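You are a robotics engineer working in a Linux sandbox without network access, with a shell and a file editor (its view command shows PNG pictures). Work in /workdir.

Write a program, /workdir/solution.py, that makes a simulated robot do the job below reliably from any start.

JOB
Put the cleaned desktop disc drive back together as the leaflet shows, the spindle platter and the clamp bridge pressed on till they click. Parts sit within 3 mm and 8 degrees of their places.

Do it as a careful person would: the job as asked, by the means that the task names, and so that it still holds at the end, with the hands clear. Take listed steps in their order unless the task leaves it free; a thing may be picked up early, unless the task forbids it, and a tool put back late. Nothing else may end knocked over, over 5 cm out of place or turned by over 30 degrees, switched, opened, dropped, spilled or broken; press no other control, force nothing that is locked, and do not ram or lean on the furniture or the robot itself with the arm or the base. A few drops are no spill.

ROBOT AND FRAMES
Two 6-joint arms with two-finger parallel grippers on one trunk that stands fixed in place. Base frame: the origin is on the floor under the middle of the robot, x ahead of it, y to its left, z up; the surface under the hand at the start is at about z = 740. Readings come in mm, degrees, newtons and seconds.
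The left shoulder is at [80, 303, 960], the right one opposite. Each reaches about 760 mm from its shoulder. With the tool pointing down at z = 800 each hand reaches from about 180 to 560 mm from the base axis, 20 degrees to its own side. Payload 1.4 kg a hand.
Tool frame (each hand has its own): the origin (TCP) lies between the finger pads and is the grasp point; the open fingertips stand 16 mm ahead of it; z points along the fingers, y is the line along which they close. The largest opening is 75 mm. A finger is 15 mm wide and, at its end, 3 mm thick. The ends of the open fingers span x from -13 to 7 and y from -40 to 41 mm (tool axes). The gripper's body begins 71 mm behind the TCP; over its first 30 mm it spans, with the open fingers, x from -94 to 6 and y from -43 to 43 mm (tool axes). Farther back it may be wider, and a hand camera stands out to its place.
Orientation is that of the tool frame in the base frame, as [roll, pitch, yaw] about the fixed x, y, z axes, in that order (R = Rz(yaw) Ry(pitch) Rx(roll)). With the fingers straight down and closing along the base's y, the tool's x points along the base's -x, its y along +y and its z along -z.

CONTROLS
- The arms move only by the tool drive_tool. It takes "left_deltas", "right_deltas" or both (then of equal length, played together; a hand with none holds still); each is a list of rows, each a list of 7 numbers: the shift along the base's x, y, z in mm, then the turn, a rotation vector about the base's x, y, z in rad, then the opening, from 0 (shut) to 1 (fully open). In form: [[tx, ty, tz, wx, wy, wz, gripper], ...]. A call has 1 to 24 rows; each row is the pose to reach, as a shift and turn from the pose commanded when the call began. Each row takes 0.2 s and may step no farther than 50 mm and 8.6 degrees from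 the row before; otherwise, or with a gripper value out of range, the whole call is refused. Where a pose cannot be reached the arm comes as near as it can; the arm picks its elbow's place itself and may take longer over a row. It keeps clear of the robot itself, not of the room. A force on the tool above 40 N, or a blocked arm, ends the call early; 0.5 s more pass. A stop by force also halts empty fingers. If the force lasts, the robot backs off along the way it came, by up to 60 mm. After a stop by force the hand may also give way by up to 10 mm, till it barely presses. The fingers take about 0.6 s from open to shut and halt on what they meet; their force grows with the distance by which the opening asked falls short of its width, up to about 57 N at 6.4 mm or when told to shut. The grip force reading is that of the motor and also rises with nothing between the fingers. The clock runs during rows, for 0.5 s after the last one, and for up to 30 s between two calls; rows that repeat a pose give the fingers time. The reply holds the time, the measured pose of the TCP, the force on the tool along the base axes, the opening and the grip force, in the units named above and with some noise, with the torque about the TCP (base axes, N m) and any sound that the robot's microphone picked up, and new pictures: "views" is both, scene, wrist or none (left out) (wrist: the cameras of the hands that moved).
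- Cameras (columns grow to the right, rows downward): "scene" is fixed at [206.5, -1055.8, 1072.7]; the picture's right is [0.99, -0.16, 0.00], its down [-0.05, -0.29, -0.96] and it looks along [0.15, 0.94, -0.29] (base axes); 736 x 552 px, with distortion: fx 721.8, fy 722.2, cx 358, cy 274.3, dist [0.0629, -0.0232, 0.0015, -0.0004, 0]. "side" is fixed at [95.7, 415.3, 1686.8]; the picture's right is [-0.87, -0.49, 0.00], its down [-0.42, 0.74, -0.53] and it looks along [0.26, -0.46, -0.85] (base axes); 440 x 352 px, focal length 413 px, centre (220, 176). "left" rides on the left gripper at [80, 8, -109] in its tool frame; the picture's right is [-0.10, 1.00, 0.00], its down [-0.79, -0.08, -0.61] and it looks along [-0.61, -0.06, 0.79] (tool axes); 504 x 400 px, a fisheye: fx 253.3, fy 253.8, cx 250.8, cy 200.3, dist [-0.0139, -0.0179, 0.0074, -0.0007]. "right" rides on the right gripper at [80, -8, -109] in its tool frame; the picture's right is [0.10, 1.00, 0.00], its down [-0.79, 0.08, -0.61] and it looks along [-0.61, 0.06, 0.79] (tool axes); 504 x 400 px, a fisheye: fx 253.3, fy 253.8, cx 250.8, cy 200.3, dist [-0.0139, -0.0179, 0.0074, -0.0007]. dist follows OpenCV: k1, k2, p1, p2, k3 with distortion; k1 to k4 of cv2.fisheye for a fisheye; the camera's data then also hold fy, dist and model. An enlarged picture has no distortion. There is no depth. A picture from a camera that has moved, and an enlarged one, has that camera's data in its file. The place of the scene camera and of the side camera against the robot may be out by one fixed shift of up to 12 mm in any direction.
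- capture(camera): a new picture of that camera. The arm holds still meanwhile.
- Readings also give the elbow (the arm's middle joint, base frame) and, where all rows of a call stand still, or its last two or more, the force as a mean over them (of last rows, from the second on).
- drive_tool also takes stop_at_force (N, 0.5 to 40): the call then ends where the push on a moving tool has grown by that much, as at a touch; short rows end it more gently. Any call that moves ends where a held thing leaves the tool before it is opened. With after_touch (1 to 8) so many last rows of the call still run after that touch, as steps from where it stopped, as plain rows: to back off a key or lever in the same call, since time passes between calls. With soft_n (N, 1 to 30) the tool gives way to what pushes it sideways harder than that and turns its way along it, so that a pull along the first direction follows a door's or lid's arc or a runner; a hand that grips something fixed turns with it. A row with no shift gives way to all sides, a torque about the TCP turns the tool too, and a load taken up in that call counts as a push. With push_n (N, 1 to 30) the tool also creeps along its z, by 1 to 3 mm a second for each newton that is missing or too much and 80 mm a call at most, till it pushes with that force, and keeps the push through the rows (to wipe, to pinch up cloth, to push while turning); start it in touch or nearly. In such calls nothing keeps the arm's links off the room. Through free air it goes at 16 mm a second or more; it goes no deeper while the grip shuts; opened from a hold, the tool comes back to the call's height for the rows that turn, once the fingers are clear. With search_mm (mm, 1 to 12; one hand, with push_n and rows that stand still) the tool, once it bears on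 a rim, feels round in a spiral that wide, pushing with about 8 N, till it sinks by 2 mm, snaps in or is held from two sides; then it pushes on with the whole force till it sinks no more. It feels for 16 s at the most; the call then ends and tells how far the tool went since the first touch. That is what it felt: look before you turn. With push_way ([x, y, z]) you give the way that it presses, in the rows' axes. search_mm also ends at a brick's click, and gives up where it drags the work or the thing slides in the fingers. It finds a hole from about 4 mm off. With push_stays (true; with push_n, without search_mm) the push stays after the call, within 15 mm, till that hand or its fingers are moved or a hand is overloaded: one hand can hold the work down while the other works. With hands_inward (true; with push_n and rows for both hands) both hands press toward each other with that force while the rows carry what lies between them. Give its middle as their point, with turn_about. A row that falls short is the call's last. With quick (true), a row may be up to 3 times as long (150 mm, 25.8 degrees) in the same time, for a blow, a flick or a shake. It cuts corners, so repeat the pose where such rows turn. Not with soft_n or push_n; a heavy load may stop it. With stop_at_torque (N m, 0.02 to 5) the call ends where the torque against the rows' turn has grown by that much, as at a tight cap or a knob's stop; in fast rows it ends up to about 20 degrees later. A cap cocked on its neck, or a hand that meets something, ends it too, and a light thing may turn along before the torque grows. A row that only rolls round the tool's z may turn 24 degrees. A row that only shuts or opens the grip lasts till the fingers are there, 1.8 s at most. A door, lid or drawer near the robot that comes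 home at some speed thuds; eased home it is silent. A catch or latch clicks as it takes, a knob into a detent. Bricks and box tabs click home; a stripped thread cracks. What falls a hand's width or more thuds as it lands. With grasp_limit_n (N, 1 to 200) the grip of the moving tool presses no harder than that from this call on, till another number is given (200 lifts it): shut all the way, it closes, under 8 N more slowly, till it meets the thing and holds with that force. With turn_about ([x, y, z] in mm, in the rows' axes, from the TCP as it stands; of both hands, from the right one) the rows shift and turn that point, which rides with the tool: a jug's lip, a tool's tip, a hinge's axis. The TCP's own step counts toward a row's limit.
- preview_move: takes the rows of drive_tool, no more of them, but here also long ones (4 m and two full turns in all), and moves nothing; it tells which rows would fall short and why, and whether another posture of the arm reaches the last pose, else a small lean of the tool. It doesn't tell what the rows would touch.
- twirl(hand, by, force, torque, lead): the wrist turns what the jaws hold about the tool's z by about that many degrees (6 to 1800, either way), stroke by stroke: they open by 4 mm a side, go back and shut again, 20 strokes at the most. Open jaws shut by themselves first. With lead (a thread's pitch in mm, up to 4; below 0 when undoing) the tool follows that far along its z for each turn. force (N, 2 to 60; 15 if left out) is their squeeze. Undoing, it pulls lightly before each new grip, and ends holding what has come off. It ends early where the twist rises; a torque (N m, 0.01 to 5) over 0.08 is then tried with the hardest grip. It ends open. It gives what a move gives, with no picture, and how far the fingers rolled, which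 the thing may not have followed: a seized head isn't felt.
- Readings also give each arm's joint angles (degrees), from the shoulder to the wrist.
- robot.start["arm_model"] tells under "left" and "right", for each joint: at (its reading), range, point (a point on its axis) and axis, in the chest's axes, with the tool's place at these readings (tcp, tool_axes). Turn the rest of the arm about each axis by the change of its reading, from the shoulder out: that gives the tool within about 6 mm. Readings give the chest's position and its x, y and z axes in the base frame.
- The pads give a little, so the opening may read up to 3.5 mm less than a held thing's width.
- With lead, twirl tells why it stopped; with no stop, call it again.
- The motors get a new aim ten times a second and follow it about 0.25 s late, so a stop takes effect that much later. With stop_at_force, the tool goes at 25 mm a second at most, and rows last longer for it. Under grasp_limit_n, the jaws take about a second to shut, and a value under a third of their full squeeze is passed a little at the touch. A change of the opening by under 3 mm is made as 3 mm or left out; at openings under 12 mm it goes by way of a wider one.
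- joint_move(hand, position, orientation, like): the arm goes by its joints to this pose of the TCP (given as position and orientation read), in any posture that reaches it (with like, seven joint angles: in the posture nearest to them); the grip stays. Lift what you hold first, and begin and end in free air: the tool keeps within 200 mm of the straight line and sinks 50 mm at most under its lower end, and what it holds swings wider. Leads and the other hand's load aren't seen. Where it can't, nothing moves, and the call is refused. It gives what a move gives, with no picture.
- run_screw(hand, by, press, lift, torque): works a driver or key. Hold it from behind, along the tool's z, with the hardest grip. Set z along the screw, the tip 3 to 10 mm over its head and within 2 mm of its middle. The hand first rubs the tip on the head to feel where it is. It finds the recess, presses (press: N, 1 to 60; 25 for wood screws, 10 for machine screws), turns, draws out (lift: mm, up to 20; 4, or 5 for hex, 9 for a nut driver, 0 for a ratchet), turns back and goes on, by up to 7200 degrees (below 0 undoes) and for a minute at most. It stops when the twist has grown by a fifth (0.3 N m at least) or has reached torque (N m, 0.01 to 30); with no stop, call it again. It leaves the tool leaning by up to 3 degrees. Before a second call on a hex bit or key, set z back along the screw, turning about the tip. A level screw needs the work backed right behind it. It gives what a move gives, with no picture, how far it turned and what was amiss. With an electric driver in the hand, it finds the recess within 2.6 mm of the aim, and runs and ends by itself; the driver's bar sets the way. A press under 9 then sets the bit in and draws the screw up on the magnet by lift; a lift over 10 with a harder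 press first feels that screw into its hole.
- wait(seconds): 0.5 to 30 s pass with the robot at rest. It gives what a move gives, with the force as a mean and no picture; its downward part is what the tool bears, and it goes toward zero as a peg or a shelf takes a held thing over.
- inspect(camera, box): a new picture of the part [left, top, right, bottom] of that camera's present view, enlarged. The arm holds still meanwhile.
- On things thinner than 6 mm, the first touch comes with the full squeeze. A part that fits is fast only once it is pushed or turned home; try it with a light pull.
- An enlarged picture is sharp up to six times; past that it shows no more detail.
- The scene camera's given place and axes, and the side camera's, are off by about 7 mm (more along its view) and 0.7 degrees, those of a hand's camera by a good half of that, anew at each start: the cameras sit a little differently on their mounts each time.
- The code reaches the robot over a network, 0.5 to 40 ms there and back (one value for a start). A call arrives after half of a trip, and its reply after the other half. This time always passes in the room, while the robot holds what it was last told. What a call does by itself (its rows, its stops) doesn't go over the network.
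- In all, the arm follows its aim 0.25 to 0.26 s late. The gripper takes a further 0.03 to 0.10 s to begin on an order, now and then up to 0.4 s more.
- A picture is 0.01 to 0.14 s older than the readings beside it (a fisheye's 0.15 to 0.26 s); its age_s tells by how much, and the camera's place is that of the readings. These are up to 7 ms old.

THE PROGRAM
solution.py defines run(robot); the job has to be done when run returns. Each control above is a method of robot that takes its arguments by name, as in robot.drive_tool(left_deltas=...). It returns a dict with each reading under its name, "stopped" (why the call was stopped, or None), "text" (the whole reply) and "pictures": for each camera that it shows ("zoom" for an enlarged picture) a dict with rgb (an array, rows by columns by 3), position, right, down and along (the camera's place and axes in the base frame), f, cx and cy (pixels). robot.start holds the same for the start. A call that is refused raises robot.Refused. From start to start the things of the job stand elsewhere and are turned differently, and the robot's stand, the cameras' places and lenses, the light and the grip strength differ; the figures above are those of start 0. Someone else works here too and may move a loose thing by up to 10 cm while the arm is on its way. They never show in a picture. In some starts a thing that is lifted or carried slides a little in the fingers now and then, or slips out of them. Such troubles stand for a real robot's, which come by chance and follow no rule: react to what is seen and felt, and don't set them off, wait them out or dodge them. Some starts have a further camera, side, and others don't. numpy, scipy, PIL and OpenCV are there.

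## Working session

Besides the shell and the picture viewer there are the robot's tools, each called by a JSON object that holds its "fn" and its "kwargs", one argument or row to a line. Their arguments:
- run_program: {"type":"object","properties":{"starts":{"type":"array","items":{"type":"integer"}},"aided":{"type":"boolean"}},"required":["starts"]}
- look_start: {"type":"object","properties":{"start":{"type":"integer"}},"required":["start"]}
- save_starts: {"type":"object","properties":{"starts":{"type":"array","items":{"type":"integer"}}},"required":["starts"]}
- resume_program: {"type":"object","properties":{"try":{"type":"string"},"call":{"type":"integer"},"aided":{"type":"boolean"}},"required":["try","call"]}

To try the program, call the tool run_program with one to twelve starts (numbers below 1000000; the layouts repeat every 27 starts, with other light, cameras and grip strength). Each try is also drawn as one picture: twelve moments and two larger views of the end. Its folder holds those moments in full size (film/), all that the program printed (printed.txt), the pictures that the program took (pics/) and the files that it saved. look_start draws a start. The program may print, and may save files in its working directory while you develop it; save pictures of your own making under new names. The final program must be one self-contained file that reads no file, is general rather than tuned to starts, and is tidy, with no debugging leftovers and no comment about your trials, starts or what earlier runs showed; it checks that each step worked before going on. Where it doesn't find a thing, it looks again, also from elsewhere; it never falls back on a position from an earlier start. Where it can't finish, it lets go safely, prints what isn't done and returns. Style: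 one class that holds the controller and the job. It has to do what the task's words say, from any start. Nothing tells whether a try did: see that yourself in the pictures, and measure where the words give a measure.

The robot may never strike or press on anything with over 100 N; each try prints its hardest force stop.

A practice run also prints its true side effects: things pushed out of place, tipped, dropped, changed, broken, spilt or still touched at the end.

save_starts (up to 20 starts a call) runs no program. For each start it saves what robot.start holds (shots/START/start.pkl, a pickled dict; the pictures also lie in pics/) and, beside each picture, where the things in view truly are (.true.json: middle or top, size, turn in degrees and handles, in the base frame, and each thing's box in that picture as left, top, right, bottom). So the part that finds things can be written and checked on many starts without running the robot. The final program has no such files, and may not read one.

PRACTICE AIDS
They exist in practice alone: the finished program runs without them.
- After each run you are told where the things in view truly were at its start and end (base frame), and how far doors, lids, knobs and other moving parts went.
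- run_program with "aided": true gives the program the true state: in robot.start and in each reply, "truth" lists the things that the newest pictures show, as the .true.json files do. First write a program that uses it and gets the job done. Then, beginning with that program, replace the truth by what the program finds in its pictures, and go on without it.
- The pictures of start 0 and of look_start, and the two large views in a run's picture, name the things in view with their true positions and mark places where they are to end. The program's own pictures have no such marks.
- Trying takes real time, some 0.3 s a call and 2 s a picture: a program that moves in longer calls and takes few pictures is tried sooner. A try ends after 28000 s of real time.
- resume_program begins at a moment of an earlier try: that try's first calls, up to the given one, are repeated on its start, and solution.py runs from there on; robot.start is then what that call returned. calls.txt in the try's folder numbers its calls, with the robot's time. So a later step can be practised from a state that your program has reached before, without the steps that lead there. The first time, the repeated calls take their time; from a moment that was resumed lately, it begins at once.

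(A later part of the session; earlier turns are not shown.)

```bash
cd /workdir && cat src/c_fit.py src/d_arm.py
```

```text
# ---------------------------------------------------------------- fitting models to pictures

DARK_LEVEL = 12
COLOUR_METRIC = 2.5 * np.eye(3) - 2.0 / 3


def view_of(picture):
    """An enlarged picture, which has no distortion, made ready for fitting."""
    image = picture['rgb'].astype(np.float32)
    return Record(image=image, smooth=cv2.GaussianBlur(image, (0, 0), 0.7), f=picture['f'],
                  centre=np.array([picture['cx'], picture['cy']]) - 0.5,
                  size=np.array(image.shape[1::-1]), slopes={})


def project(view, points):
    return view.f * points[..., :2] / np.maximum(points[..., 2:], 1) + view.centre


def rays_through(view, pixels):
    return unit(np.c_[(pixels - view.centre) / view.f, np.ones(len(pixels))])


def pixel_normals(view, place, points, tangents):
    pixels = project(view, apply(place, points))
    along = unit(project(view, apply(place, points + 0.1 * tangents)) - pixels)
    return pixels, np.c_[-along[:, 1], along[:, 0]]


def expected_edges(view, body, place, others, blur=1.0, gap=7.0, margin=0):
    """The edges of a model that should show, with the colour step across each."""
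    scale = np.linalg.norm(apply(place, body.centre)) / view.f
    points, tangents = outline(body, inverse(place)[:3, 3], gap * scale)
    pixels, normals = pixel_normals(view, place, points, tangents)
    seen = apply(place, points)
    index = np.flatnonzero(np.all((pixels > 3 - margin) & (pixels < view.size - 4 + margin), 1) & (seen[:, 2] > 20))
    pixels, normals, depth = pixels[index], normals[index], np.linalg.norm(seen[index], axis=1)
    sides = np.vstack([pixels + blur * normals, pixels - blur * normals, pixels])
    distance, colour, owner = cast([(body, place)] + others, rays_through(view, sides))
    distance, owner, colour = distance.reshape(3, -1) - depth, owner.reshape(3, -1), colour.reshape(3, -1, 3)
    step = colour[0] - colour[1]
    slack = (0.25 + 3.5 * blur * depth / view.f) * np.where(owner[:2] == 0, 6, 2)
    shown = (distance[2] > -0.15) & (distance[:2] > -slack).all(0)
    contrast = np.linalg.norm(step @ COLOUR_METRIC, axis=1)
    keep = np.flatnonzero(shown & (contrast > 0.03))
    return Record(index=index[keep], points=points[index[keep]], tangents=tangents[index[keep]],
                  pixels=pixels[keep], normals=normals[keep], step=step[keep],
                  weight=np.clip(contrast[keep] / 0.5, 0.2, 1), spacing=gap * scale, grain=body.grain / scale)


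def slopes_at(view, level):
    """Slopes of the log colour in a picture shrunk level times, padded with zeros."""
    if level not in view.slopes:
        small = cv2.resize(view.image, None, fx=1 / level, fy=1 / level, interpolation=cv2.INTER_AREA)
        small = np.log(cv2.GaussianBlur(small, (0, 0), 0.9) + DARK_LEVEL) @ COLOUR_METRIC.astype(np.float32)
        dy, dx = np.gradient(small, axis=(0, 1))
        view.slopes[level] = np.pad(np.concatenate([dx, dy], 2), ((1, 1), (1, 1), (0, 0)))
    return view.slopes[level]


def best_shift(view, edges, pixels, reach, level):
    """Score and shift at which edges expected at these pixels agree best with the picture."""
    slopes = slopes_at(view, level)
    wanted = unit(edges.step @ COLOUR_METRIC)
    wanted = np.c_[wanted * edges.normals[:, :1], wanted * edges.normals[:, 1:]].astype(np.float32)
    steps = np.arange(-int(reach / level) - 1, int(reach / level) + 2)
    cells = np.rint((pixels + 0.5) / level + 0.5).astype(int)
    columns = np.clip(cells[:, 0, None] + steps, 0, slopes.shape[1] - 1)
    rows = np.clip(cells[:, 1, None] + steps, 0, slopes.shape[0] - 1)
    patches = slopes.reshape(-1, 6).take(rows[:, :, None] * slopes.shape[1] + columns[:, None, :], axis=0)
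    agree = (patches.reshape(len(cells), -1, 6) @ wanted[:, :, None])[..., 0]
    score = edges.weight @ np.clip(agree / 0.1, -0.5, 1) / (edges.weight.sum() + 3)
    row, column = divmod(int(score.argmax()), len(steps))
    return score.max(), level * np.array([steps[column], steps[row]], float)


def edge_candidates(view, edges, pixels, normals, reach):
    """Offsets and merits of the edges that the picture shows along each normal."""
    offsets = np.arange(-reach - 2.0, reach + 2.1, 0.5)
    along = np.c_[normals[:, 1], -normals[:, 0]]
    profile = 0
    asides = np.linspace(-1, 1, 7 if edges.grain else 3) * max(1.2, 0.43 * edges.grain)
    for aside in asides:
        grid = ((pixels + aside * along)[:, None] + offsets[:, None] * normals[:, None]).astype(np.float32)
        profile = profile + cv2.remap(view.smooth, grid, None, cv2.INTER_CUBIC, borderMode=cv2.BORDER_REPLICATE)
    profile /= len(asides)
    strength = np.linalg.norm(profile[:, 2:] - profile[:, :-2], axis=2)
    before, middle, after = strength[:, 2:-4], strength[:, 3:-3], strength[:, 4:-2]
    step = (np.log(np.maximum(profile[:, 7:-1], 0) + DARK_LEVEL)
            - np.log(np.maximum(profile[:, 1:-7], 0) + DARK_LEVEL)) @ COLOUR_METRIC
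    size = np.linalg.norm(step, axis=2)
    likeness = (unit(step) * unit(edges.step @ COLOUR_METRIC)[:, None]).sum(2)
    trust = edges.weight[:, None] ** 2
    merit = size ** 2 / (size ** 2 + 0.12 ** 2) * (trust * np.clip(0.45 + 0.7 * likeness, 0, 1) + (1 - trust) * 0.8)
    merit *= (middle >= before) & (middle > after) & (middle > 1.5)
    vertex = 0.25 * (before - after) / np.minimum(before - 2 * middle + after, -1e-6)
    return offsets[4:-4] + np.clip(vertex, -0.5, 0.5), merit


def pixel_jacobian(view, place, points, normals):
    """How far a small step of the pose moves each point along its picture normal."""
    seen = apply(place, points)
    pull = np.c_[normals, -(normals * seen[:, :2]).sum(1) / seen[:, 2]] * (view.f / seen[:, 2:])
    pull = pull @ place[:3, :3]
    return np.c_[pull, np.cross(points, pull)]


def refine(view, body, place, prior, covariance, others, reach):
    """Pull a pose onto the picture's edges; gives the pose, its information and the match."""
    stiffness = np.linalg.inv(covariance)
    for reach in [r for r in (reach, reach / 2) if r > 3.5] + [3, 2]:
        edges = expected_edges(view, body, place, others, blur=max(1.0, reach / 5))
        if len(edges.points) < 8:
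            return None
        pixels, normals = edges.pixels, edges.normals
        offsets, merit = edge_candidates(view, edges, pixels, normals, reach)
        rows = np.arange(len(pixels))
        scale = view.f / np.linalg.norm(apply(place, body.centre))
        share = edges.weight * min(1.0, 60 / edges.weight.sum())
        for width in reach * np.array([0.6, 0.45, 0.35, 0.3]):
            moved = ((project(view, apply(place, edges.points)) - pixels) * normals).sum(1)
            miss = offsets - moved[:, None]
            belief = merit * np.exp(-0.5 * (miss / width) ** 2)
            chosen = belief.argmax(1)
            miss, belief = miss[rows, chosen], belief[rows, chosen]
            weight = share * belief / (belief + 0.25) / (0.3 ** 2 + (0.07 * scale) ** 2 + (0.4 * width) ** 2)
            jacobian = pixel_jacobian(view, place, edges.points, normals)
            information = jacobian.T @ (jacobian * weight[:, None])
            pull = jacobian.T @ (weight * miss)
            step = np.linalg.solve(information + stiffness, pull + stiffness @ step_between(place, prior))
            place = nudged(place, step)
    found = merit[rows, chosen] * np.exp(-0.5 * (miss / (0.9 + 0.08 * scale)) ** 2)
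    middle = edges.points.mean(0)
    sight = np.r_[middle - inverse(place)[:3, 3], 0, 0, 0]
    vague = body.vagueness + 0.25 / scale
    scatter = np.cov(edges.points.T)
    turns = vague ** 2 * np.linalg.inv((np.trace(scatter) + 0.1) * np.eye(3) - scatter) * 2 / 3
    bias = adjoint(pose(middle)) @ (spread(0.1, 0.15) + block_diag(np.zeros((3, 3)), turns)) @ adjoint(pose(middle)).T
    bias += np.outer(sight, sight) * vague ** 2 / np.trace(scatter)
    return Record(place=place, bias=bias, information=information, pull=pull - information @ step, edges=edges,
                  match=edges.weight @ np.minimum(found / 0.6, 1) / edges.weight.sum(),
                  support=edges.weight.sum(), miss=miss, weight=weight, normals=normals)


def rough_fits(view, body, prior, covariance, others):
    """Scored poses from a coarse search over the ways in which the prior may be wrong."""
    points = outline(body, inverse(prior)[:3, 3], body.radius / 10)[0]
    seen = apply(prior, points)
    points = points[(np.abs(project(view, seen) / view.size - 0.5) < 0.6).all(1) & (seen[:, 2] > 30)]
    if len(points) < 4:
        return []
    values, vectors = np.linalg.eigh(covariance)
    root = vectors * np.sqrt(np.maximum(values, 0))
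    motion = np.stack([pixel_jacobian(view, prior, points, np.tile(axis, (len(points), 1))) @ root
                       for axis in np.eye(2)], 1)
    slide = motion.mean(0)
    _, warps, ways = np.linalg.svd((motion - slide).reshape(-1, 6) / np.sqrt(len(points)), full_matrices=False)
    reach = 3 * np.linalg.norm(slide, 2)
    size = np.linalg.norm(project(view, apply(prior, points)).std(0))
    if reach < 4 and warps[0] < 1.5:
        return [Record(score=0, start=prior, reach=4)]
    for level in range(1, 9):
        counts = np.minimum(np.rint(0.8 * warps[:3] / level), 3).astype(int)
        if (reach < 13 * level and np.prod(2 * counts + 1) <= 9) or size < 9 * (level + 1):
            break
    reach = min(reach, 24 * level)
    edges = expected_edges(view, body, prior, others, 1.2 * level, max(5.0, size / 6), reach / 2)
    if len(edges.points) < 8:
        return []
    starts = []
    for guess in itertools.product(*(range(-n, n + 1) for n in counts)):
        guess = np.array(guess) * 2.5 * level / warps[:3]
        if guess @ guess < 9:
            place = nudged(prior, root @ (guess @ ways[:3]))
            pixels = project(view, apply(place, edges.points))
            middle = (pixels - edges.pixels).mean(0)
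            score, shift = best_shift(view, edges, pixels - middle, reach, level)
            start = shifted(place, np.r_[shift - middle, 0] * apply(place, edges.points)[:, 2].mean() / view.f)
            starts.append(Record(score=score - 0.004 * guess @ guess, start=start,
                                 reach=np.clip(2.5 * level + 1, 4, 14)))
    return sorted(starts, key=lambda start: -start.score)[:2]


def depth_doubt(place, share):
    """The covariance of a pose in a camera's frame whose distance may be off by this share."""
    sight = np.r_[inverse(place)[:3, 3], 0, 0, 0]
    return share ** 2 * np.outer(sight, sight)


def best_of(fits):
    return max(filter(None, fits), key=lambda each: each.match, default=None)


def fit(view, body, prior, covariance, others=()):
    """Find a model near a prior pose in the camera's frame; after a poor match, search again more finely."""
    def fits_from(place, share):
        starts = rough_fits(view, body, place, share * covariance, others)
        return [refine(view, body, start.start, prior, covariance, others, start.reach)
                for start in starts if start.score >= starts[0].score - 0.07]

    others = list(others)
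    best = best_of(fits_from(prior, 1))
    if best and 0.3 < best.match < 0.72:
        best = best_of([best, *fits_from(prior, 0.1), *fits_from(best.place, 0.1)])
    return best


# ---------------------------------------------------------------- arms

JOINTS = [0, 1, 3, 4, 5, 6]
# An arm's unknown errors: joint zeros, joint gains, sag, its base, play at the tool, the camera's mount.
ZEROS, GAINS, SAG, BASE, PLAY, MOUNT = (slice(a, b) for a, b in zip((0, 6, 12, 15, 21, 27), (6, 12, 15, 21, 27, 33)))
ARM_DOUBTS = np.r_[np.radians([0.8, 1.0, 1.0, 3.5, 2.5, 4.5]), np.radians([0.9] * 6), np.radians([0.5] * 3),
                   [5, 4, 4], np.radians([0.2] * 3), [1.5] * 3, np.radians([0.35] * 3), [4.5] * 3, np.radians([0.5] * 3)]
MIDDLE_POSTURE = np.radians([0, 40, 75, 55, 90, 0])
# Friction keeps a motor short of its aim by a share of the move, up to a limit; a link trails its motor by the slack.
LAG_SHARE, LAG_LIMIT = np.array([0.6, 0.83, 0.35, 0.2, 0.85, 0.8]), np.radians([0.2, 0.49, 0.2, 0.13, 0.22, 0.2])
STIFFNESS = np.array([75e3, 75e3, 68e3, 10e3, 10e3, 10e3])
# An arm is never stretched beyond a reserve of its reach; near that it is slow to come to rest.
RESERVE, RESTLESS = 6, 20
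SLACK = np.radians([0.147, 0, 0, 0, 0.045, 0])
# The camera and the corners of the gripper's body, and the x or else the z that keeps each clear of the robot's stand.
BULGES = np.array([(80, 0, -109, 1)] + [(x, y, -71, 1) for x in (-94, 6) for y in (-43, 43)])
STAND_FRONT, STAND_TOP = np.array([[198] + [180] * 4, [868] + [912] * 4])


def turns_about(axis, angles):
    """A stack of poses that turn about the x, y or z axis (0, 1, 2)."""
    poses = np.tile(np.eye(4), (*np.shape(angles), 1, 1))
    i, j = (axis + 1) % 3, (axis + 2) % 3
    poses[..., i, i] = poses[..., j, j] = np.cos(angles)
    poses[..., j, i], poses[..., i, j] = np.sin(angles), -np.sin(angles)
    return poses


def links_of(description, chest):
    """Link lengths and joint limits from the robot's description of an arm."""
    base, shoulder, elbow, wrist, swing, roll = np.array(description['point'])[JOINTS] + chest
    at, axis = np.radians(description['at'])[JOINTS], np.array(description['axis'][5])
    centre = swing + axis * ((roll - swing) @ axis)
    forearm = wrist - elbow
    return Record(base=np.r_[base[:2], shoulder[2]], shoulder=np.linalg.norm((shoulder - base)[:2]),
                  upper=np.linalg.norm(elbow - shoulder), fore=np.linalg.norm(forearm),
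                  bend=at[1] + at[2] - np.arccos(unit(forearm)[2]), wrist=np.linalg.norm(centre - wrist),
                  hand=np.array(description['tool_axes']) @ (description['tcp'] + chest - centre),
                  limits=np.radians(description['range'])[JOINTS])


def link_spans(links, joints):
    """The outward and upward spans of the upper arm, the forearm and the wrist."""
    slopes = np.cumsum(joints[..., 1:4], -1) - [0, links.bend, 0]
    lengths = [links.upper, links.fore, links.wrist]
    return np.sin(slopes) * lengths, np.cos(slopes) * lengths


def forward(links, joints):
    """Tool poses for joint angles, one or a stack of them."""
    out, up = link_spans(links, joints)
    tool = (turns_about(1, joints[..., 1:4].sum(-1)) @ turns_about(0, np.pi / 2 - joints[..., 4])
            @ turns_about(2, -joints[..., 5]))
    tool[..., 0, 3], tool[..., 2, 3] = links.shoulder + out.sum(-1), up.sum(-1)
    return pose(links.base) @ turns_about(2, -joints[..., 0]) @ tool @ pose(links.hand)


def backward(links, tools, reserve=0):
    """Joint angles that come nearest to tool poses with some mm of reach in reserve, and the reach left over."""
    wrist = pose(-links.base) @ tools @ pose(-links.hand)
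    swing = -np.arctan2(wrist[..., 1, 3], wrist[..., 0, 3])
    wrist = turns_about(2, swing) @ wrist
    pitch = np.arctan2(wrist[..., 0, 2], wrist[..., 2, 2]) % (2 * np.pi)
    out = wrist[..., 0, 3] - links.shoulder - links.wrist * np.sin(pitch)
    up = wrist[..., 2, 3] - links.wrist * np.cos(pitch)
    spare = links.upper + links.fore - np.hypot(out, up)
    span = links.upper + links.fore - np.maximum(spare, reserve)
    fold = np.arccos(np.clip((span ** 2 - links.upper ** 2 - links.fore ** 2) / (2 * links.upper * links.fore), -1, 1))
    lift = np.arctan2(out, up) - np.arctan2(links.fore * np.sin(fold), links.upper + links.fore * np.cos(fold))
    joints = np.stack([swing, lift, fold + links.bend, pitch - lift - fold - links.bend,
                       np.arccos(np.clip(-wrist[..., 1, 2], -1, 1)),
                       -np.arctan2(wrist[..., 1, 0], wrist[..., 1, 1])], -1)
    return joints, spare


def first_doubt(links, joints):
    """The covariance of an arm's errors: they turn the tool by degrees, yet hardly shift it where it starts."""
    mix = np.diag(ARM_DOUBTS)
    swings = forward(links, joints + np.diag(ARM_DOUBTS[ZEROS]) / 100) - forward(links, joints)
    mix[BASE][:3, ZEROS] = -100 * swings[:, :3, 3].T
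    return mix @ mix.T


def joint_errors(arm, joints, errors):
    levers = np.cumsum(link_spans(arm.links, joints)[0][..., ::-1], -1)[..., ::-1] / 400
    offsets = errors[ZEROS] + errors[GAINS] * (joints - MIDDLE_POSTURE)
    offsets[..., 1:4] += errors[SAG] * levers
    return offsets


def base_error(arm, errors):
    return nudged(pose(arm.links.base), errors[BASE]) @ pose(-arm.links.base)


def tool_at(arm, joints, errors=None):
    """Where the tool truly is at these joint readings."""
    errors = arm.errors if errors is None else errors
    tool = forward(arm.links, joints + joint_errors(arm, joints, errors))
    return nudged(base_error(arm, errors) @ tool, errors[PLAY])


def joints_for(arm, tools):
    """The joint readings at which the tool truly has these poses, and the reach left over."""
    true, spare = backward(arm.links, nudged(inverse(base_error(arm, arm.errors)) @ tools, -arm.errors[PLAY]), RESERVE)
    joints = true - joint_errors(arm, true, arm.errors)
    joints = true - joint_errors(arm, joints, arm.errors)
    return joints, np.minimum(spare, span_left(arm.links, joints))


def aims_along(arm, path):
    """The motor angles that take the links along a path, and the aims that take the motors there."""
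    def strokes(angles, now):
        return angles - np.vstack([now, now, now, now, angles])[:len(angles)]

    motors = path + SLACK * np.tanh(strokes(path, arm.joints) / np.radians(0.04))
    moves, lag = strokes(motors, arm.motors), 0
    for _ in range(12):
        lag = LAG_LIMIT * np.tanh(LAG_SHARE * (moves + lag) / LAG_LIMIT)
    return motors, motors + lag


def follow(arm, motors):
    """Take note of new motor angles and of the slack that they take up."""
    arm.motors, arm.joints = motors, np.clip(arm.joints, motors - SLACK, motors + SLACK)


def joint_travel(first, second):
    return np.degrees(np.abs(first - second)) @ [1, 1, 1, 0.5, 0.4, 0.4]


def span_left(links, joints):
    fold = np.maximum(joints[..., 2] - links.bend, 0)
    return links.upper + links.fore - np.hypot(links.upper + links.fore * np.cos(fold), links.fore * np.sin(fold))


def lack(amount, plenty):
    return np.maximum(0, 1 - amount / plenty) ** 2


def posture_cost(arm, tools):
    """How awkward these tool poses are for an arm; infinite where it cannot hold them."""
    joints, spare = joints_for(arm, tools)
    both = np.stack([joints, joints + joint_errors(arm, joints, arm.errors)])
    margin = np.degrees(np.minimum(both - arm.links.limits[:, 0], arm.links.limits[:, 1] - both)).min(0)
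    margin[..., 2] = 3 * (153 - np.degrees(joints[..., 2]))
    across, bulges = -arm.side * tools[..., 1, 3], tools @ BULGES.T
    room = np.maximum(bulges[..., 0, :] - STAND_FRONT, bulges[..., 2, :] - STAND_TOP).min(-1) - arm.berth
    cost = (2 * lack(margin, 20).sum(-1) + 2 * lack(spare, 35) + 12 * lack(spare, RESTLESS) + lack(room, 15)
            + 0.15 * joints[..., 5] ** 2 + (joints[..., 4] - np.pi / 2) ** 2 + 0.5 * np.maximum(0, across / 100) ** 2)
    return np.where((margin.min(-1) > 4) & (spare > RESERVE) & (across < 170) & (room > 0), cost, np.inf)


def fisheye_pixels(lens, points):
    across = np.hypot(points[:, 0], points[:, 1]) + 1e-9
    angle = np.minimum(np.arctan2(across, points[:, 2]), 1.4)
    bent = angle * np.polyval([*lens['dist'][::-1], 1], angle ** 2)
    return points[:, :2] * (bent / across)[:, None] * [lens['f'], lens['fy']] + [lens['cx'], lens['cy']]


def fisheye_rays(lens, step):
    """The directions of a coarse grid of a wide picture's pixels."""
    rows, columns = np.mgrid[step / 2:len(lens['rgb']):step, step / 2:len(lens['rgb'][0]):step]
    x, y = (columns - lens['cx']) / lens['f'], (rows - lens['cy']) / lens['fy']
    bent = np.hypot(x, y) + 1e-9
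    angle = bent / np.polyval([*lens['dist'][::-1], 1], bent ** 2)
    return np.dstack([x / bent * np.sin(angle), y / bent * np.sin(angle), np.cos(angle)])


def camera_place(picture):
    axes = np.c_[picture['right'], picture['down'], picture['along']]
    return pose(picture['position'], Rotation.from_matrix(axes).as_matrix())


def read_tool(reply, hand):
    axes = Rotation.from_euler('xyz', reply[hand + '_orientation'], degrees=True).as_matrix()
    return pose(reply[hand + '_position'], axes)


def adjoint(matrix):
    """Turns a small step given in a pose's own axes into the same step in the outer frame."""
    axes = matrix[:3, :3]
    return np.block([[axes, np.cross(matrix[:3, 3], axes.T).T], [np.zeros((3, 3)), axes]])
```

```bash
cd /workdir && cat src/e_space.py src/e_spot.py src/f_core.py
```

```text
# ---------------------------------------------------------------- room for the gripper

TIGHT, ROOMY, WIDE = 1.5, 5.0, 13.0
FINGER_GAP, HOVER = 4.5, 32.0
TILTS = (-10, 0, 10, 20, 28, 35, 41, 46, 50, 53)
DOWNWARD = pose(axes=np.diag([-1.0, 1.0, -1.0]))


def reliefs_of(body):
    """Height maps of a model with 1 mm cells, widened by each of the three margins."""
    corner = np.floor(body.low[:2]) - WIDE - 2
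    x, y = np.mgrid[corner[0]:body.high[0] + WIDE + 3, corner[1]:body.high[1] + WIDE + 3]
    rays = unit(np.c_[x.ravel(), y.ravel(), np.full(x.size, -1e5)])
    drops = np.concatenate([cast_on_model(body, np.array([0, 0, 1e5]), part)[0] * -part[:, 2]
                            for part in np.array_split(rays, len(rays) // 2000 + 1)])
    heights = np.maximum(1e5 - drops, -1e3).reshape(x.shape).astype(np.float32)
    return Record(corner=corner, maps={margin: cv2.dilate(heights, round_mask(margin)) for margin in (TIGHT, ROOMY, WIDE)})


def round_mask(radius):
    steps = np.arange(-int(radius), int(radius) + 1)
    return (np.hypot(steps, steps[:, None]) <= radius).astype(np.uint8)


def cell_values(grid, cells):
    cells = np.rint(cells).astype(int)
    return grid[np.clip(cells[..., 0], 0, grid.shape[0] - 1), np.clip(cells[..., 1], 0, grid.shape[1] - 1)]


def gaps_over(reliefs, place, points, margin):
    """How far points are above a part that stands at this place."""
    local = apply(inverse(place), points)
    return local[..., 2] - cell_values(reliefs.maps[margin], local[..., :2] - reliefs.corner)


@functools.lru_cache(maxsize=None)
def gripper_points(opening):
    """Points on the underside of the gripper and its camera, in the tool's frame."""
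    points = []
    for z in np.r_[15.5:-12:-3, -16:-51:-6]:
        back = np.interp(-z, [-16, 30, 50], [-6, -52, -94])
        thick = np.interp(-z, [-16, 10, 30, 50], [2.9, 7.4, 15.4, 21])
        for x in np.linspace(back, 6, 4 if z > 15 else 3):
            points += [(x, side * (opening / 2 + t), z) for side in (-1, 1) for t in (0, thick)]
    points += [(x, y, -53) for x in np.linspace(-96, 8, 8) for y in np.linspace(-60, 60, 9)]
    points += [(80 + 0.79 * v - 0.61 * w, u, -109 + 0.61 * v + 0.79 * w)
               for u in np.linspace(-28, 28, 5) for v in (-16, 0, 16) for w in (-26, 0)]
    return np.array(points)


def leaning(x, z, tilt):
    """A tool pose with the fingers down, and turned towards +x by tilt degrees."""
    return pose((x, 0, z), rotation([0, -np.radians(tilt), 0])) @ DOWNWARD


def tool_for_grip(grip, yaw, tilt):
    """The tool's pose on a part, leaning by tilt degrees about the closing line."""
    sine, cosine = np.sin(np.radians(tilt)), np.cos(np.radians(tilt))
    corner = 6.5 * np.sign(tilt) * (1 - max(0, 1 - abs(tilt) / 45) / cosine)
    ahead = corner * cosine - 16 * sine
    below = 16 * cosine + 6.5 * abs(sine) - 0.8 * abs(sine * cosine)
    return pose(grip.point, yaw=yaw) @ leaning(ahead, below, tilt)


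def grasps_of(kind):
    """All grasps of a kind of part, and the families of those that hold it in the same way."""
    grasps, families = [], {}
    for number, grip in enumerate(kind.grips):
        opening = min(75.0, grip.width + 2 * FINGER_GAP)
        points = np.vstack([gripper_points(opening), gripper_points(grip.width + 4)[:60]])
        for tilt, turn in itertools.product(TILTS, range(0, 360, 180 if kind.turns else 12)):
            tool = tool_for_grip(grip, grip.across + 90 + turn, tilt)
            if gaps_over(kind.reliefs, np.eye(4), apply(tool, gripper_points(opening)), TIGHT).min() > 0:
                families.setdefault((number, tilt, turn if kind.turns else 0), []).append(len(grasps))
                closing = np.r_[tool[:3, 1], 0, 0, 0]
                grasps.append(Record(tool=tool, points=apply(tool, points), tilt=tilt, width=grip.width,
                                     upset=spread(0.5, (1, 1, 2)) + 2 * np.outer(closing, closing),
                                     level=grip.point[2], lever=np.hypot(*grip.point[:2]), opening=opening, cost=grip.cost + ((tilt - 5) / 35) ** 2))
    return grasps, [np.array(family) for family in families.values()]


def holds(kind, costs):
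    """The least of the grasps' costs in each family."""
    return np.minimum.reduceat(costs, [family[0] for family in kind.families], axis=-1)


def squashed(thing, width):
    """The model of a held thing, flattened between the fingers if it is soft."""
    body, across = thing.kind.body, thing.pose[1, :3]
    if not thing.kind.soft:
        return body
    stretch = np.eye(3) - np.clip(1.03 - 1.07 * width / np.ptp(body.points[:, 0]), 0, 0.3) * np.outer(across, across)
    return Record(**{**vars(body), 'stretch': stretch, 'shrink': np.linalg.inv(stretch), 'vagueness': 0.3})


def levelled(place, height):
    """The pose stood upright at a height."""
    return pose((*place[:2, 3], height), yaw=yaw_of(place))


def thinned(tools, shift=33, turn=6.5):
    """Few enough of a path's poses to drive it at a good pace."""
    kept = [tools[0]]
    for tool, ahead in zip(tools[1:], tools[2:]):
        step = step_between(kept[-1], ahead)
        if np.linalg.norm(step[:3]) > shift or np.degrees(np.linalg.norm(step[3:])) > turn:
            kept.append(tool)
    return kept + [tools[-1]]


def paced(tools, shift, turn):
    """The poses after the first, filled in so that no step is longer than shift mm or turn degrees."""
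    path = []
    for first, second in zip(tools, tools[1:]):
        run, spin = second[:3, 3] - first[:3, 3], rotation_vector(second[:3, :3] @ first[:3, :3].T)
        count = int(max(np.linalg.norm(run) / shift, np.degrees(np.linalg.norm(spin)) / turn)) + 1
        path += [pose(first[:3, 3] + run * share, rotation(spin * share) @ first[:3, :3])
                 for share in np.arange(1, count + 1) / count]
    return path


# ---------------------------------------------------------------- spotting parts in a wide picture

BENCH_LOW, BENCH_HIGH = np.array([170.0, -690.0]), np.array([840.0, 690.0])
TABLE, LIGHT, BLACKISH, REDDISH = range(4)
# Hues, as blue over red and green over both, with their classes: table, grey, red, orange, yellow, green, blue.
HUES = np.array([(0.5, 0.05, TABLE), (0.08, 0.02, LIGHT), (-0.3, -0.22, REDDISH), (-0.9, -0.42, REDDISH),
                 (-0.6, 0.0, 4), (-1.2, 0.14, 4), (-0.6, 0.24, 5), (-1.2, 0.5, 5), (0.25, 0.35, 6), (1.0, 0.02, 7)])


def colour_classes(logs, darkest_grey, lightest_black):
    """One layer for each class of colour, from log colours that are balanced on the table."""
    red, green, blue = np.moveaxis(logs, -1, 0)[..., None]
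    distance = (blue - red - HUES[:, 0]) ** 2 + 3 * (green - (red + blue) / 2 - HUES[:, 1]) ** 2
    layers = HUES[distance.argmin(-1), 2:] == np.arange(8)
    layers[..., BLACKISH] = (logs.mean(-1) < lightest_black) & (layers[..., LIGHT] | layers[..., TABLE])
    layers[..., :BLACKISH] &= logs.mean(-1, keepdims=True) > darkest_grey
    return layers


def classify(rgb):
    """The classes of colour in a wide picture, after evening out its light on the table."""
    image = cv2.GaussianBlur(rgb.astype(np.float32), (0, 0), 0.7)
    bluish = (image[..., 2] > 1.2 * image[..., 0] + 5) & (image[..., 2] > image[..., 1])
    if bluish.any():
        image *= TABLE_BLUE / np.median(image[bluish], axis=0)
    logs = np.log(image + DARK_LEVEL)
    table = colour_classes(logs, 4.2, 0)[..., TABLE:TABLE + 1].astype(np.float32)
    excess = table * (logs - np.log(np.add(TABLE_BLUE, DARK_LEVEL))).astype(np.float32)
    light = cv2.GaussianBlur(excess, (0, 0), 16) / (cv2.GaussianBlur(table, (0, 0), 16)[..., None] + 0.03)
    return colour_classes(logs - light, 4.3, 4.6)


def bench_points(cell, height):
    x, y = np.mgrid[BENCH_LOW[0]:BENCH_HIGH[0]:cell, BENCH_LOW[1]:BENCH_HIGH[1]:cell]
    return np.dstack([x, y, np.full(x.shape, height)])


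def from_above(layers, lens, camera, points):
    """A wide picture's layers at a grid of points; empty where the view is too flat."""
    pixels = fisheye_pixels(lens, apply(inverse(camera), points.reshape(-1, 3))).reshape(*points.shape[:2], 2)
    pixels[unit(points - camera[:3, 3])[..., 2] > -0.47] = -9
    return cv2.remap(layers.astype(np.float32), (pixels - 0.5).astype(np.float32), None, cv2.INTER_LINEAR)


def stencils_of(scene, cell, yaws):
    """For each yaw, where each class of colour lies on and around some models seen from above."""
    half = int((scene[0][0].radius + 12) / cell)
    x, y = np.mgrid[-half:half + 1, -half:half + 1] * cell
    rays, stencils = unit(np.c_[x.ravel(), y.ravel(), np.full(x.size, -1e4)]), []
    for yaw in yaws:
        _, logs, owner = cast([(body, pose((0, 0, -1e4), yaw=yaw) @ place) for body, place in scene], rays)
        image = cv2.GaussianBlur(np.exp(logs).reshape(*x.shape, 3), (0, 0), 2.6 / cell)
        layers = colour_classes(np.log(image), 4.65, 4.65)
        outside = ndimage.distance_transform_edt(~ndimage.binary_fill_holes(owner.reshape(x.shape) >= 0))
        layers[..., TABLE] = (outside > 1.5) & (outside < 4.5)
        stencils.append(cv2.GaussianBlur(layers.astype(np.float32), (0, 0), 0.7) ** 2 * layers)
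    return stencils


def likeness(layers, stencil):
    """How well a stencil's colours are all found, around each cell of the layers."""
    areas = stencil.sum((0, 1))
    shares = np.sqrt(areas) * (areas > max(2.5, 0.015 * areas.sum()))
    total = 0
    for layer in np.flatnonzero(shares):
        found = cv2.filter2D(layers[..., layer], -1, stencil[..., layer] / areas[layer], borderType=cv2.BORDER_CONSTANT)
        total = total + shares[layer] / shares.sum() * np.log(0.05 + 0.95 * np.maximum(found, 0))
    return np.exp(total)


def spot(layers, lens, camera, kind, scene):
    """Scored places at which a wide picture may show a kind of part; scene holds it and what sits on it."""
    cell, rest = np.clip(kind.body.radius / 14, 1.5, 5), TABLE_Z + kind.rest
    points = bench_points(cell, rest + 0.6 * kind.body.high[2])
    above = from_above(layers, lens, camera, points)
    yaws = range(0, 360 // len(kind.turns), 15) if kind.turns else [0]
    scores = np.array([likeness(above, stencil) for stencil in stencils_of(scene, cell, yaws)])
    best = scores.max(0)
    peaks = np.argwhere((best > 0.5) & (best == ndimage.maximum_filter(best, int(1.5 * kind.body.radius / cell))))
    return [Record(kind=kind, score=best[i, j], place=pose((*points[i, j, :2], rest), yaw=yaws[scores[:, i, j].argmax()]))
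            for i, j in peaks]


# ---------------------------------------------------------------- the controller

UP = np.array([0.0, 0.0, 1.0])
ON_TABLE = spread((2, 2, 0.3), (0.3, 0.3, 2))
SLID, NUDGED = spread(2.5, 5), spread(0.5, 0.4)
PADS = pose((0, 0, 12))
ANYWHERE = spread((500, 500, 0), (0, 0, 90))
MAP_CELL, SURE_MATCH = 4, 0.8
# Where a part is aimed, try by try, in mm outwards from the arm and across.
FEELERS = np.array([(0, 0, 0), (0, 0, 0), (-1.4, 0, 0), (0, 1.4, 0), (0, -1.4, 0), (1.4, 0, 0), (-2.2, 1.4, 0), (-2.2, -1.4, 0)])
EXTRA_MOVE, FAR_FETCHED, FAIR_OUTLOOK = 2, 4, 12
# The tool's x, z and tilt for a view of the bench, and the x that is then in the middle of it.
NEAR_VIEW, FAR_VIEW = (345, 950, 0, 340), (490, 975, 26, 620)


class Thing(Record):
    __eq__, __ne__, __hash__ = object.__eq__, object.__ne__, object.__hash__


class Setback(Exception):
    """A step did not go as it should."""


class DriveAssembly:
    """Finds the parts, keeps an estimate of them and of the arms' errors, and builds the drive."""

    def __init__(self, robot):
        self.robot, self.reply = robot, robot.start
        self.kinds = {kind.name: kind for kind in drive_parts()}
        for kind in self.kinds.values():
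            kind.reliefs = reliefs_of(kind.body)
            kind.grasps, kind.families = grasps_of(kind)
        self.doubt = np.zeros((0, 0))
        self.arms = [self.new_arm('left', 1), self.new_arm('right', -1)]
        self.things = [self.new_thing(kind) for kind in self.kinds.values() for _ in kind.seats or 'a']
        self.chassis = self.things[0]
        self.bases = {thing.kind.name: thing for thing in self.things}
        self.steps = [Record(kind=kind, base=self.bases[kind.base], seat=seat, part=None)
                      for kind in self.kinds.values() for seat in kind.seats]
        self.random = np.random.default_rng(0)
        self.shots, self.sited, self.clicked = [], False, False
        self.bare = np.zeros(bench_points(MAP_CELL, 0).shape[:2], bool)
        self.tall = np.zeros(self.bare.shape)
        self.rehearse()

    # ------------------------------------------------------------ the estimate

    def new_block(self, covariance):
        self.doubt = block_diag(self.doubt, covariance)
        return np.arange(len(self.doubt) - len(covariance), len(self.doubt))

    def new_arm(self, hand, side):
        start = self.robot.start
        links = links_of(start['arm_model'][hand], np.array(start['chest position']))
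        tool, lens = read_tool(start, hand), start['pictures'][hand]
        joints = backward(links, tool)[0]
        return Record(hand=hand, side=side, links=links, lens=lens, mount=inverse(tool) @ camera_place(lens),
                      errors=np.zeros(len(ARM_DOUBTS)), block=self.new_block(first_doubt(links, joints)),
                      joints=joints, motors=joints, aim=joints, looked_from=joints, opening=75.0,
                      width=start[hand + '_grip_width'], load=None, hold=None, berth=0)

    def new_thing(self, kind):
        return Thing(kind=kind, body=kind.body, pose=np.eye(4), holder=None, block=self.new_block(ANYWHERE), step=None,
                     lost=True, match=0, tried=np.zeros((2, len(kind.grasps))))

    def present(self, *but):
        """The things whose places are known, apart from these and what rides on them."""
        def counts(item):
            return not isinstance(item, Thing) or not item.lost and item not in but and counts(item.holder)
        return [thing for thing in self.things if counts(thing)]

    def reset(self, thing, holder, place, covariance):
        """Start a thing's estimate afresh at a place in the base frame, riding on holder."""
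        thing.holder, thing.pose = holder, inverse(self.where(holder)) @ place
        self.doubt[thing.block, :] = self.doubt[:, thing.block] = 0
        self.loosen(thing, covariance)

    def attach(self, thing, holder):
        """Let a thing ride on another holder from now on, keeping what is known of its place."""
        place = self.where(thing)
        change = adjoint(inverse(place)) @ (self.influence(thing) - self.influence(holder))
        thing.holder, thing.pose = holder, inverse(self.where(holder)) @ place
        self.doubt[thing.block, :] = change @ self.doubt
        self.doubt[:, thing.block] = self.doubt @ change.T

    def loosen(self, thing, covariance):
        count = 6 if thing.kind.turns else 5
        self.doubt[np.ix_(thing.block[:count], thing.block[:count])] += covariance[:count, :count]

    def where(self, item):
        """The pose of an arm's tool or of a thing in the base frame."""
        if item is None:
            return np.eye(4)
        if hasattr(item, 'hand'):
            return tool_at(item, item.joints)
        return self.where(item.holder) @ item.pose

    def camera(self, arm, joints=None):
        return nudged(tool_at(arm, arm.joints if joints is None else joints) @ arm.mount, arm.errors[MOUNT])

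    def influence(self, item):
        """How each number of the estimate moves an item, as steps in the base frame."""
        steps = np.zeros((6, len(self.doubt)))
        if hasattr(item, 'hand'):
            tool = self.where(item)
            changed = [tool_at(item, item.joints, item.errors + 1e-4 * way) for way in np.eye(len(item.errors))]
            steps[:, item.block] = adjoint(tool) @ np.array([step_between(tool, c) for c in changed]).T / 1e-4
        elif item is not None:
            steps = self.influence(item.holder)
            steps[:, item.block] += adjoint(self.where(item))
        return steps

    def sighting(self, arm, item):
        """An item's pose in an arm's camera, and how each number of the estimate changes it."""
        camera, place = self.camera(arm), self.where(item)
        steps = self.influence(item) - self.influence(arm)
        steps[:, arm.block[MOUNT]] -= adjoint(camera)
        return inverse(camera) @ place, adjoint(inverse(place)) @ steps

    def surprise(self, arm, item, found):
        """By how many standard deviations a fit differs from what was expected."""
        expected, slope = self.sighting(arm, item)
        information = found.information + 1e-4 * np.eye(6)
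        miss = step_between(expected, found.place) + np.linalg.solve(information, found.pull)
        return np.sqrt(miss @ np.linalg.solve(slope @ self.doubt @ slope.T + found.bias + np.linalg.inv(information), miss))

    def absorb(self, arm, item, found):
        """Correct the estimate by a fit (an iterated Kalman step)."""
        damping = np.linalg.inv(np.eye(6) + found.information @ found.bias)
        information, pull = damping @ found.information, damping @ found.pull
        done = np.zeros(len(self.doubt))
        for last in (False, True):
            expected, slope = self.sighting(arm, item)
            gain = self.doubt @ slope.T @ np.linalg.inv(np.eye(6) + information @ slope @ self.doubt @ slope.T)
            step = gain @ (information @ (step_between(expected, found.place) + slope @ done) + pull) - done
            if last:
                self.doubt -= gain @ information @ slope @ self.doubt
            carry = self.correct(step)
            done, self.doubt = carry @ (done + step), carry @ (self.doubt + self.doubt.T) @ carry.T / 2

    def correct(self, step):
        """Shift the estimate by a step; gives the matrix that carries errors over into the things' new axes."""
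        carry = np.eye(len(step))
        for arm in self.arms:
            arm.errors += step[arm.block]
        for thing in self.things:
            change = nudged(np.eye(4), step[thing.block])
            thing.pose = thing.pose @ change
            carry[np.ix_(thing.block, thing.block)] = adjoint(inverse(change))
        return carry

    def forget_play(self, arm):
        """The play in an arm is another after each move."""
        travel = joint_travel(arm.joints, arm.looked_from)
        keep = np.exp(-travel / 40) * (1 - 0.02 * min(1.0, travel))
        play = arm.block[PLAY]
        arm.errors[PLAY] *= keep
        self.doubt[play, :] *= keep
        self.doubt[:, play] *= keep
        self.doubt[play, play] += (1 - keep ** 2) * ARM_DOUBTS[PLAY] ** 2
        arm.looked_from = arm.joints

    # ------------------------------------------------------------ looking

    def zoom(self, arm, box):
        picture = self.robot.inspect(camera=arm.hand, box=[int(v) for v in box])['pictures']['zoom']
        self.forget_play(arm)
        return view_of(picture)

    def zoom_on(self, arm, points, border=8):
        """An enlarged picture that shows these points of the base frame."""
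        size = np.array(arm.lens['rgb'].shape[1::-1])
        pixels = np.clip(fisheye_pixels(arm.lens, apply(inverse(self.camera(arm)), points)), 0, size)
        half = np.clip(np.ptp(pixels, axis=0).max() / 2 + border, 32, 125)
        middle = np.clip((pixels.min(0) + pixels.max(0)) / 2, half, size - half)
        return self.zoom(arm, np.r_[middle - half, middle + half])

    def scene_for(self, arm, but):
        """Everything known, apart from one item, as models in an arm's camera."""
        back = inverse(self.camera(arm))
        scene = [(thing.body, back @ self.where(thing)) for thing in self.present() if thing is not but]
        return scene + [(gripper_model(arm.width), back @ self.where(arm))] * (but is not arm)

    def fit_item(self, arm, view, item, extra=0, change=np.eye(4), share=1.0):
        """Fit an item's model to a picture; None if it does not show there."""
        body = gripper_model(arm.width) if item is arm else item.body
        expected, slope = self.sighting(arm, item)
        covariance = 1.5 * slope @ self.doubt @ slope.T + spread(0.7, 0.5) + extra
        found = fit(view, body, expected @ change, covariance, self.scene_for(arm, item))
        return found if found and found.match > share * (0.72 if item is arm else item.kind.match) else None

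    def look(self, arm, thing, upset=ON_TABLE):
        """Take a close look at a thing that may have been upset by so much; tells whether it showed."""
        self.forget_play(arm)
        expected, slope = self.sighting(arm, thing)
        unsure = np.sqrt(np.linalg.eigvalsh((slope @ self.doubt @ slope.T + upset)[:3, :3])[-1])
        border = 6 + 2 * unsure / np.linalg.norm(expected[:3, 3]) * arm.lens['f']
        found = self.fit_item(arm, self.zoom_on(arm, apply(self.where(thing), thing.body.points), border), thing, upset)
        if found:
            if self.surprise(arm, thing, found) > 4.5:
                self.loosen(thing, upset)
            self.absorb(arm, thing, found)
        return bool(found)

    def look_at_fingers(self, arm):
        tips = apply(self.where(arm), [(0, side * (arm.width / 2 + 8), z) for side in (-1, 1) for z in (16, -25)])
        found = self.fit_item(arm, self.zoom_on(arm, tips, 15), arm)
        if found:
            self.absorb(arm, arm, found)
        return bool(found)
```

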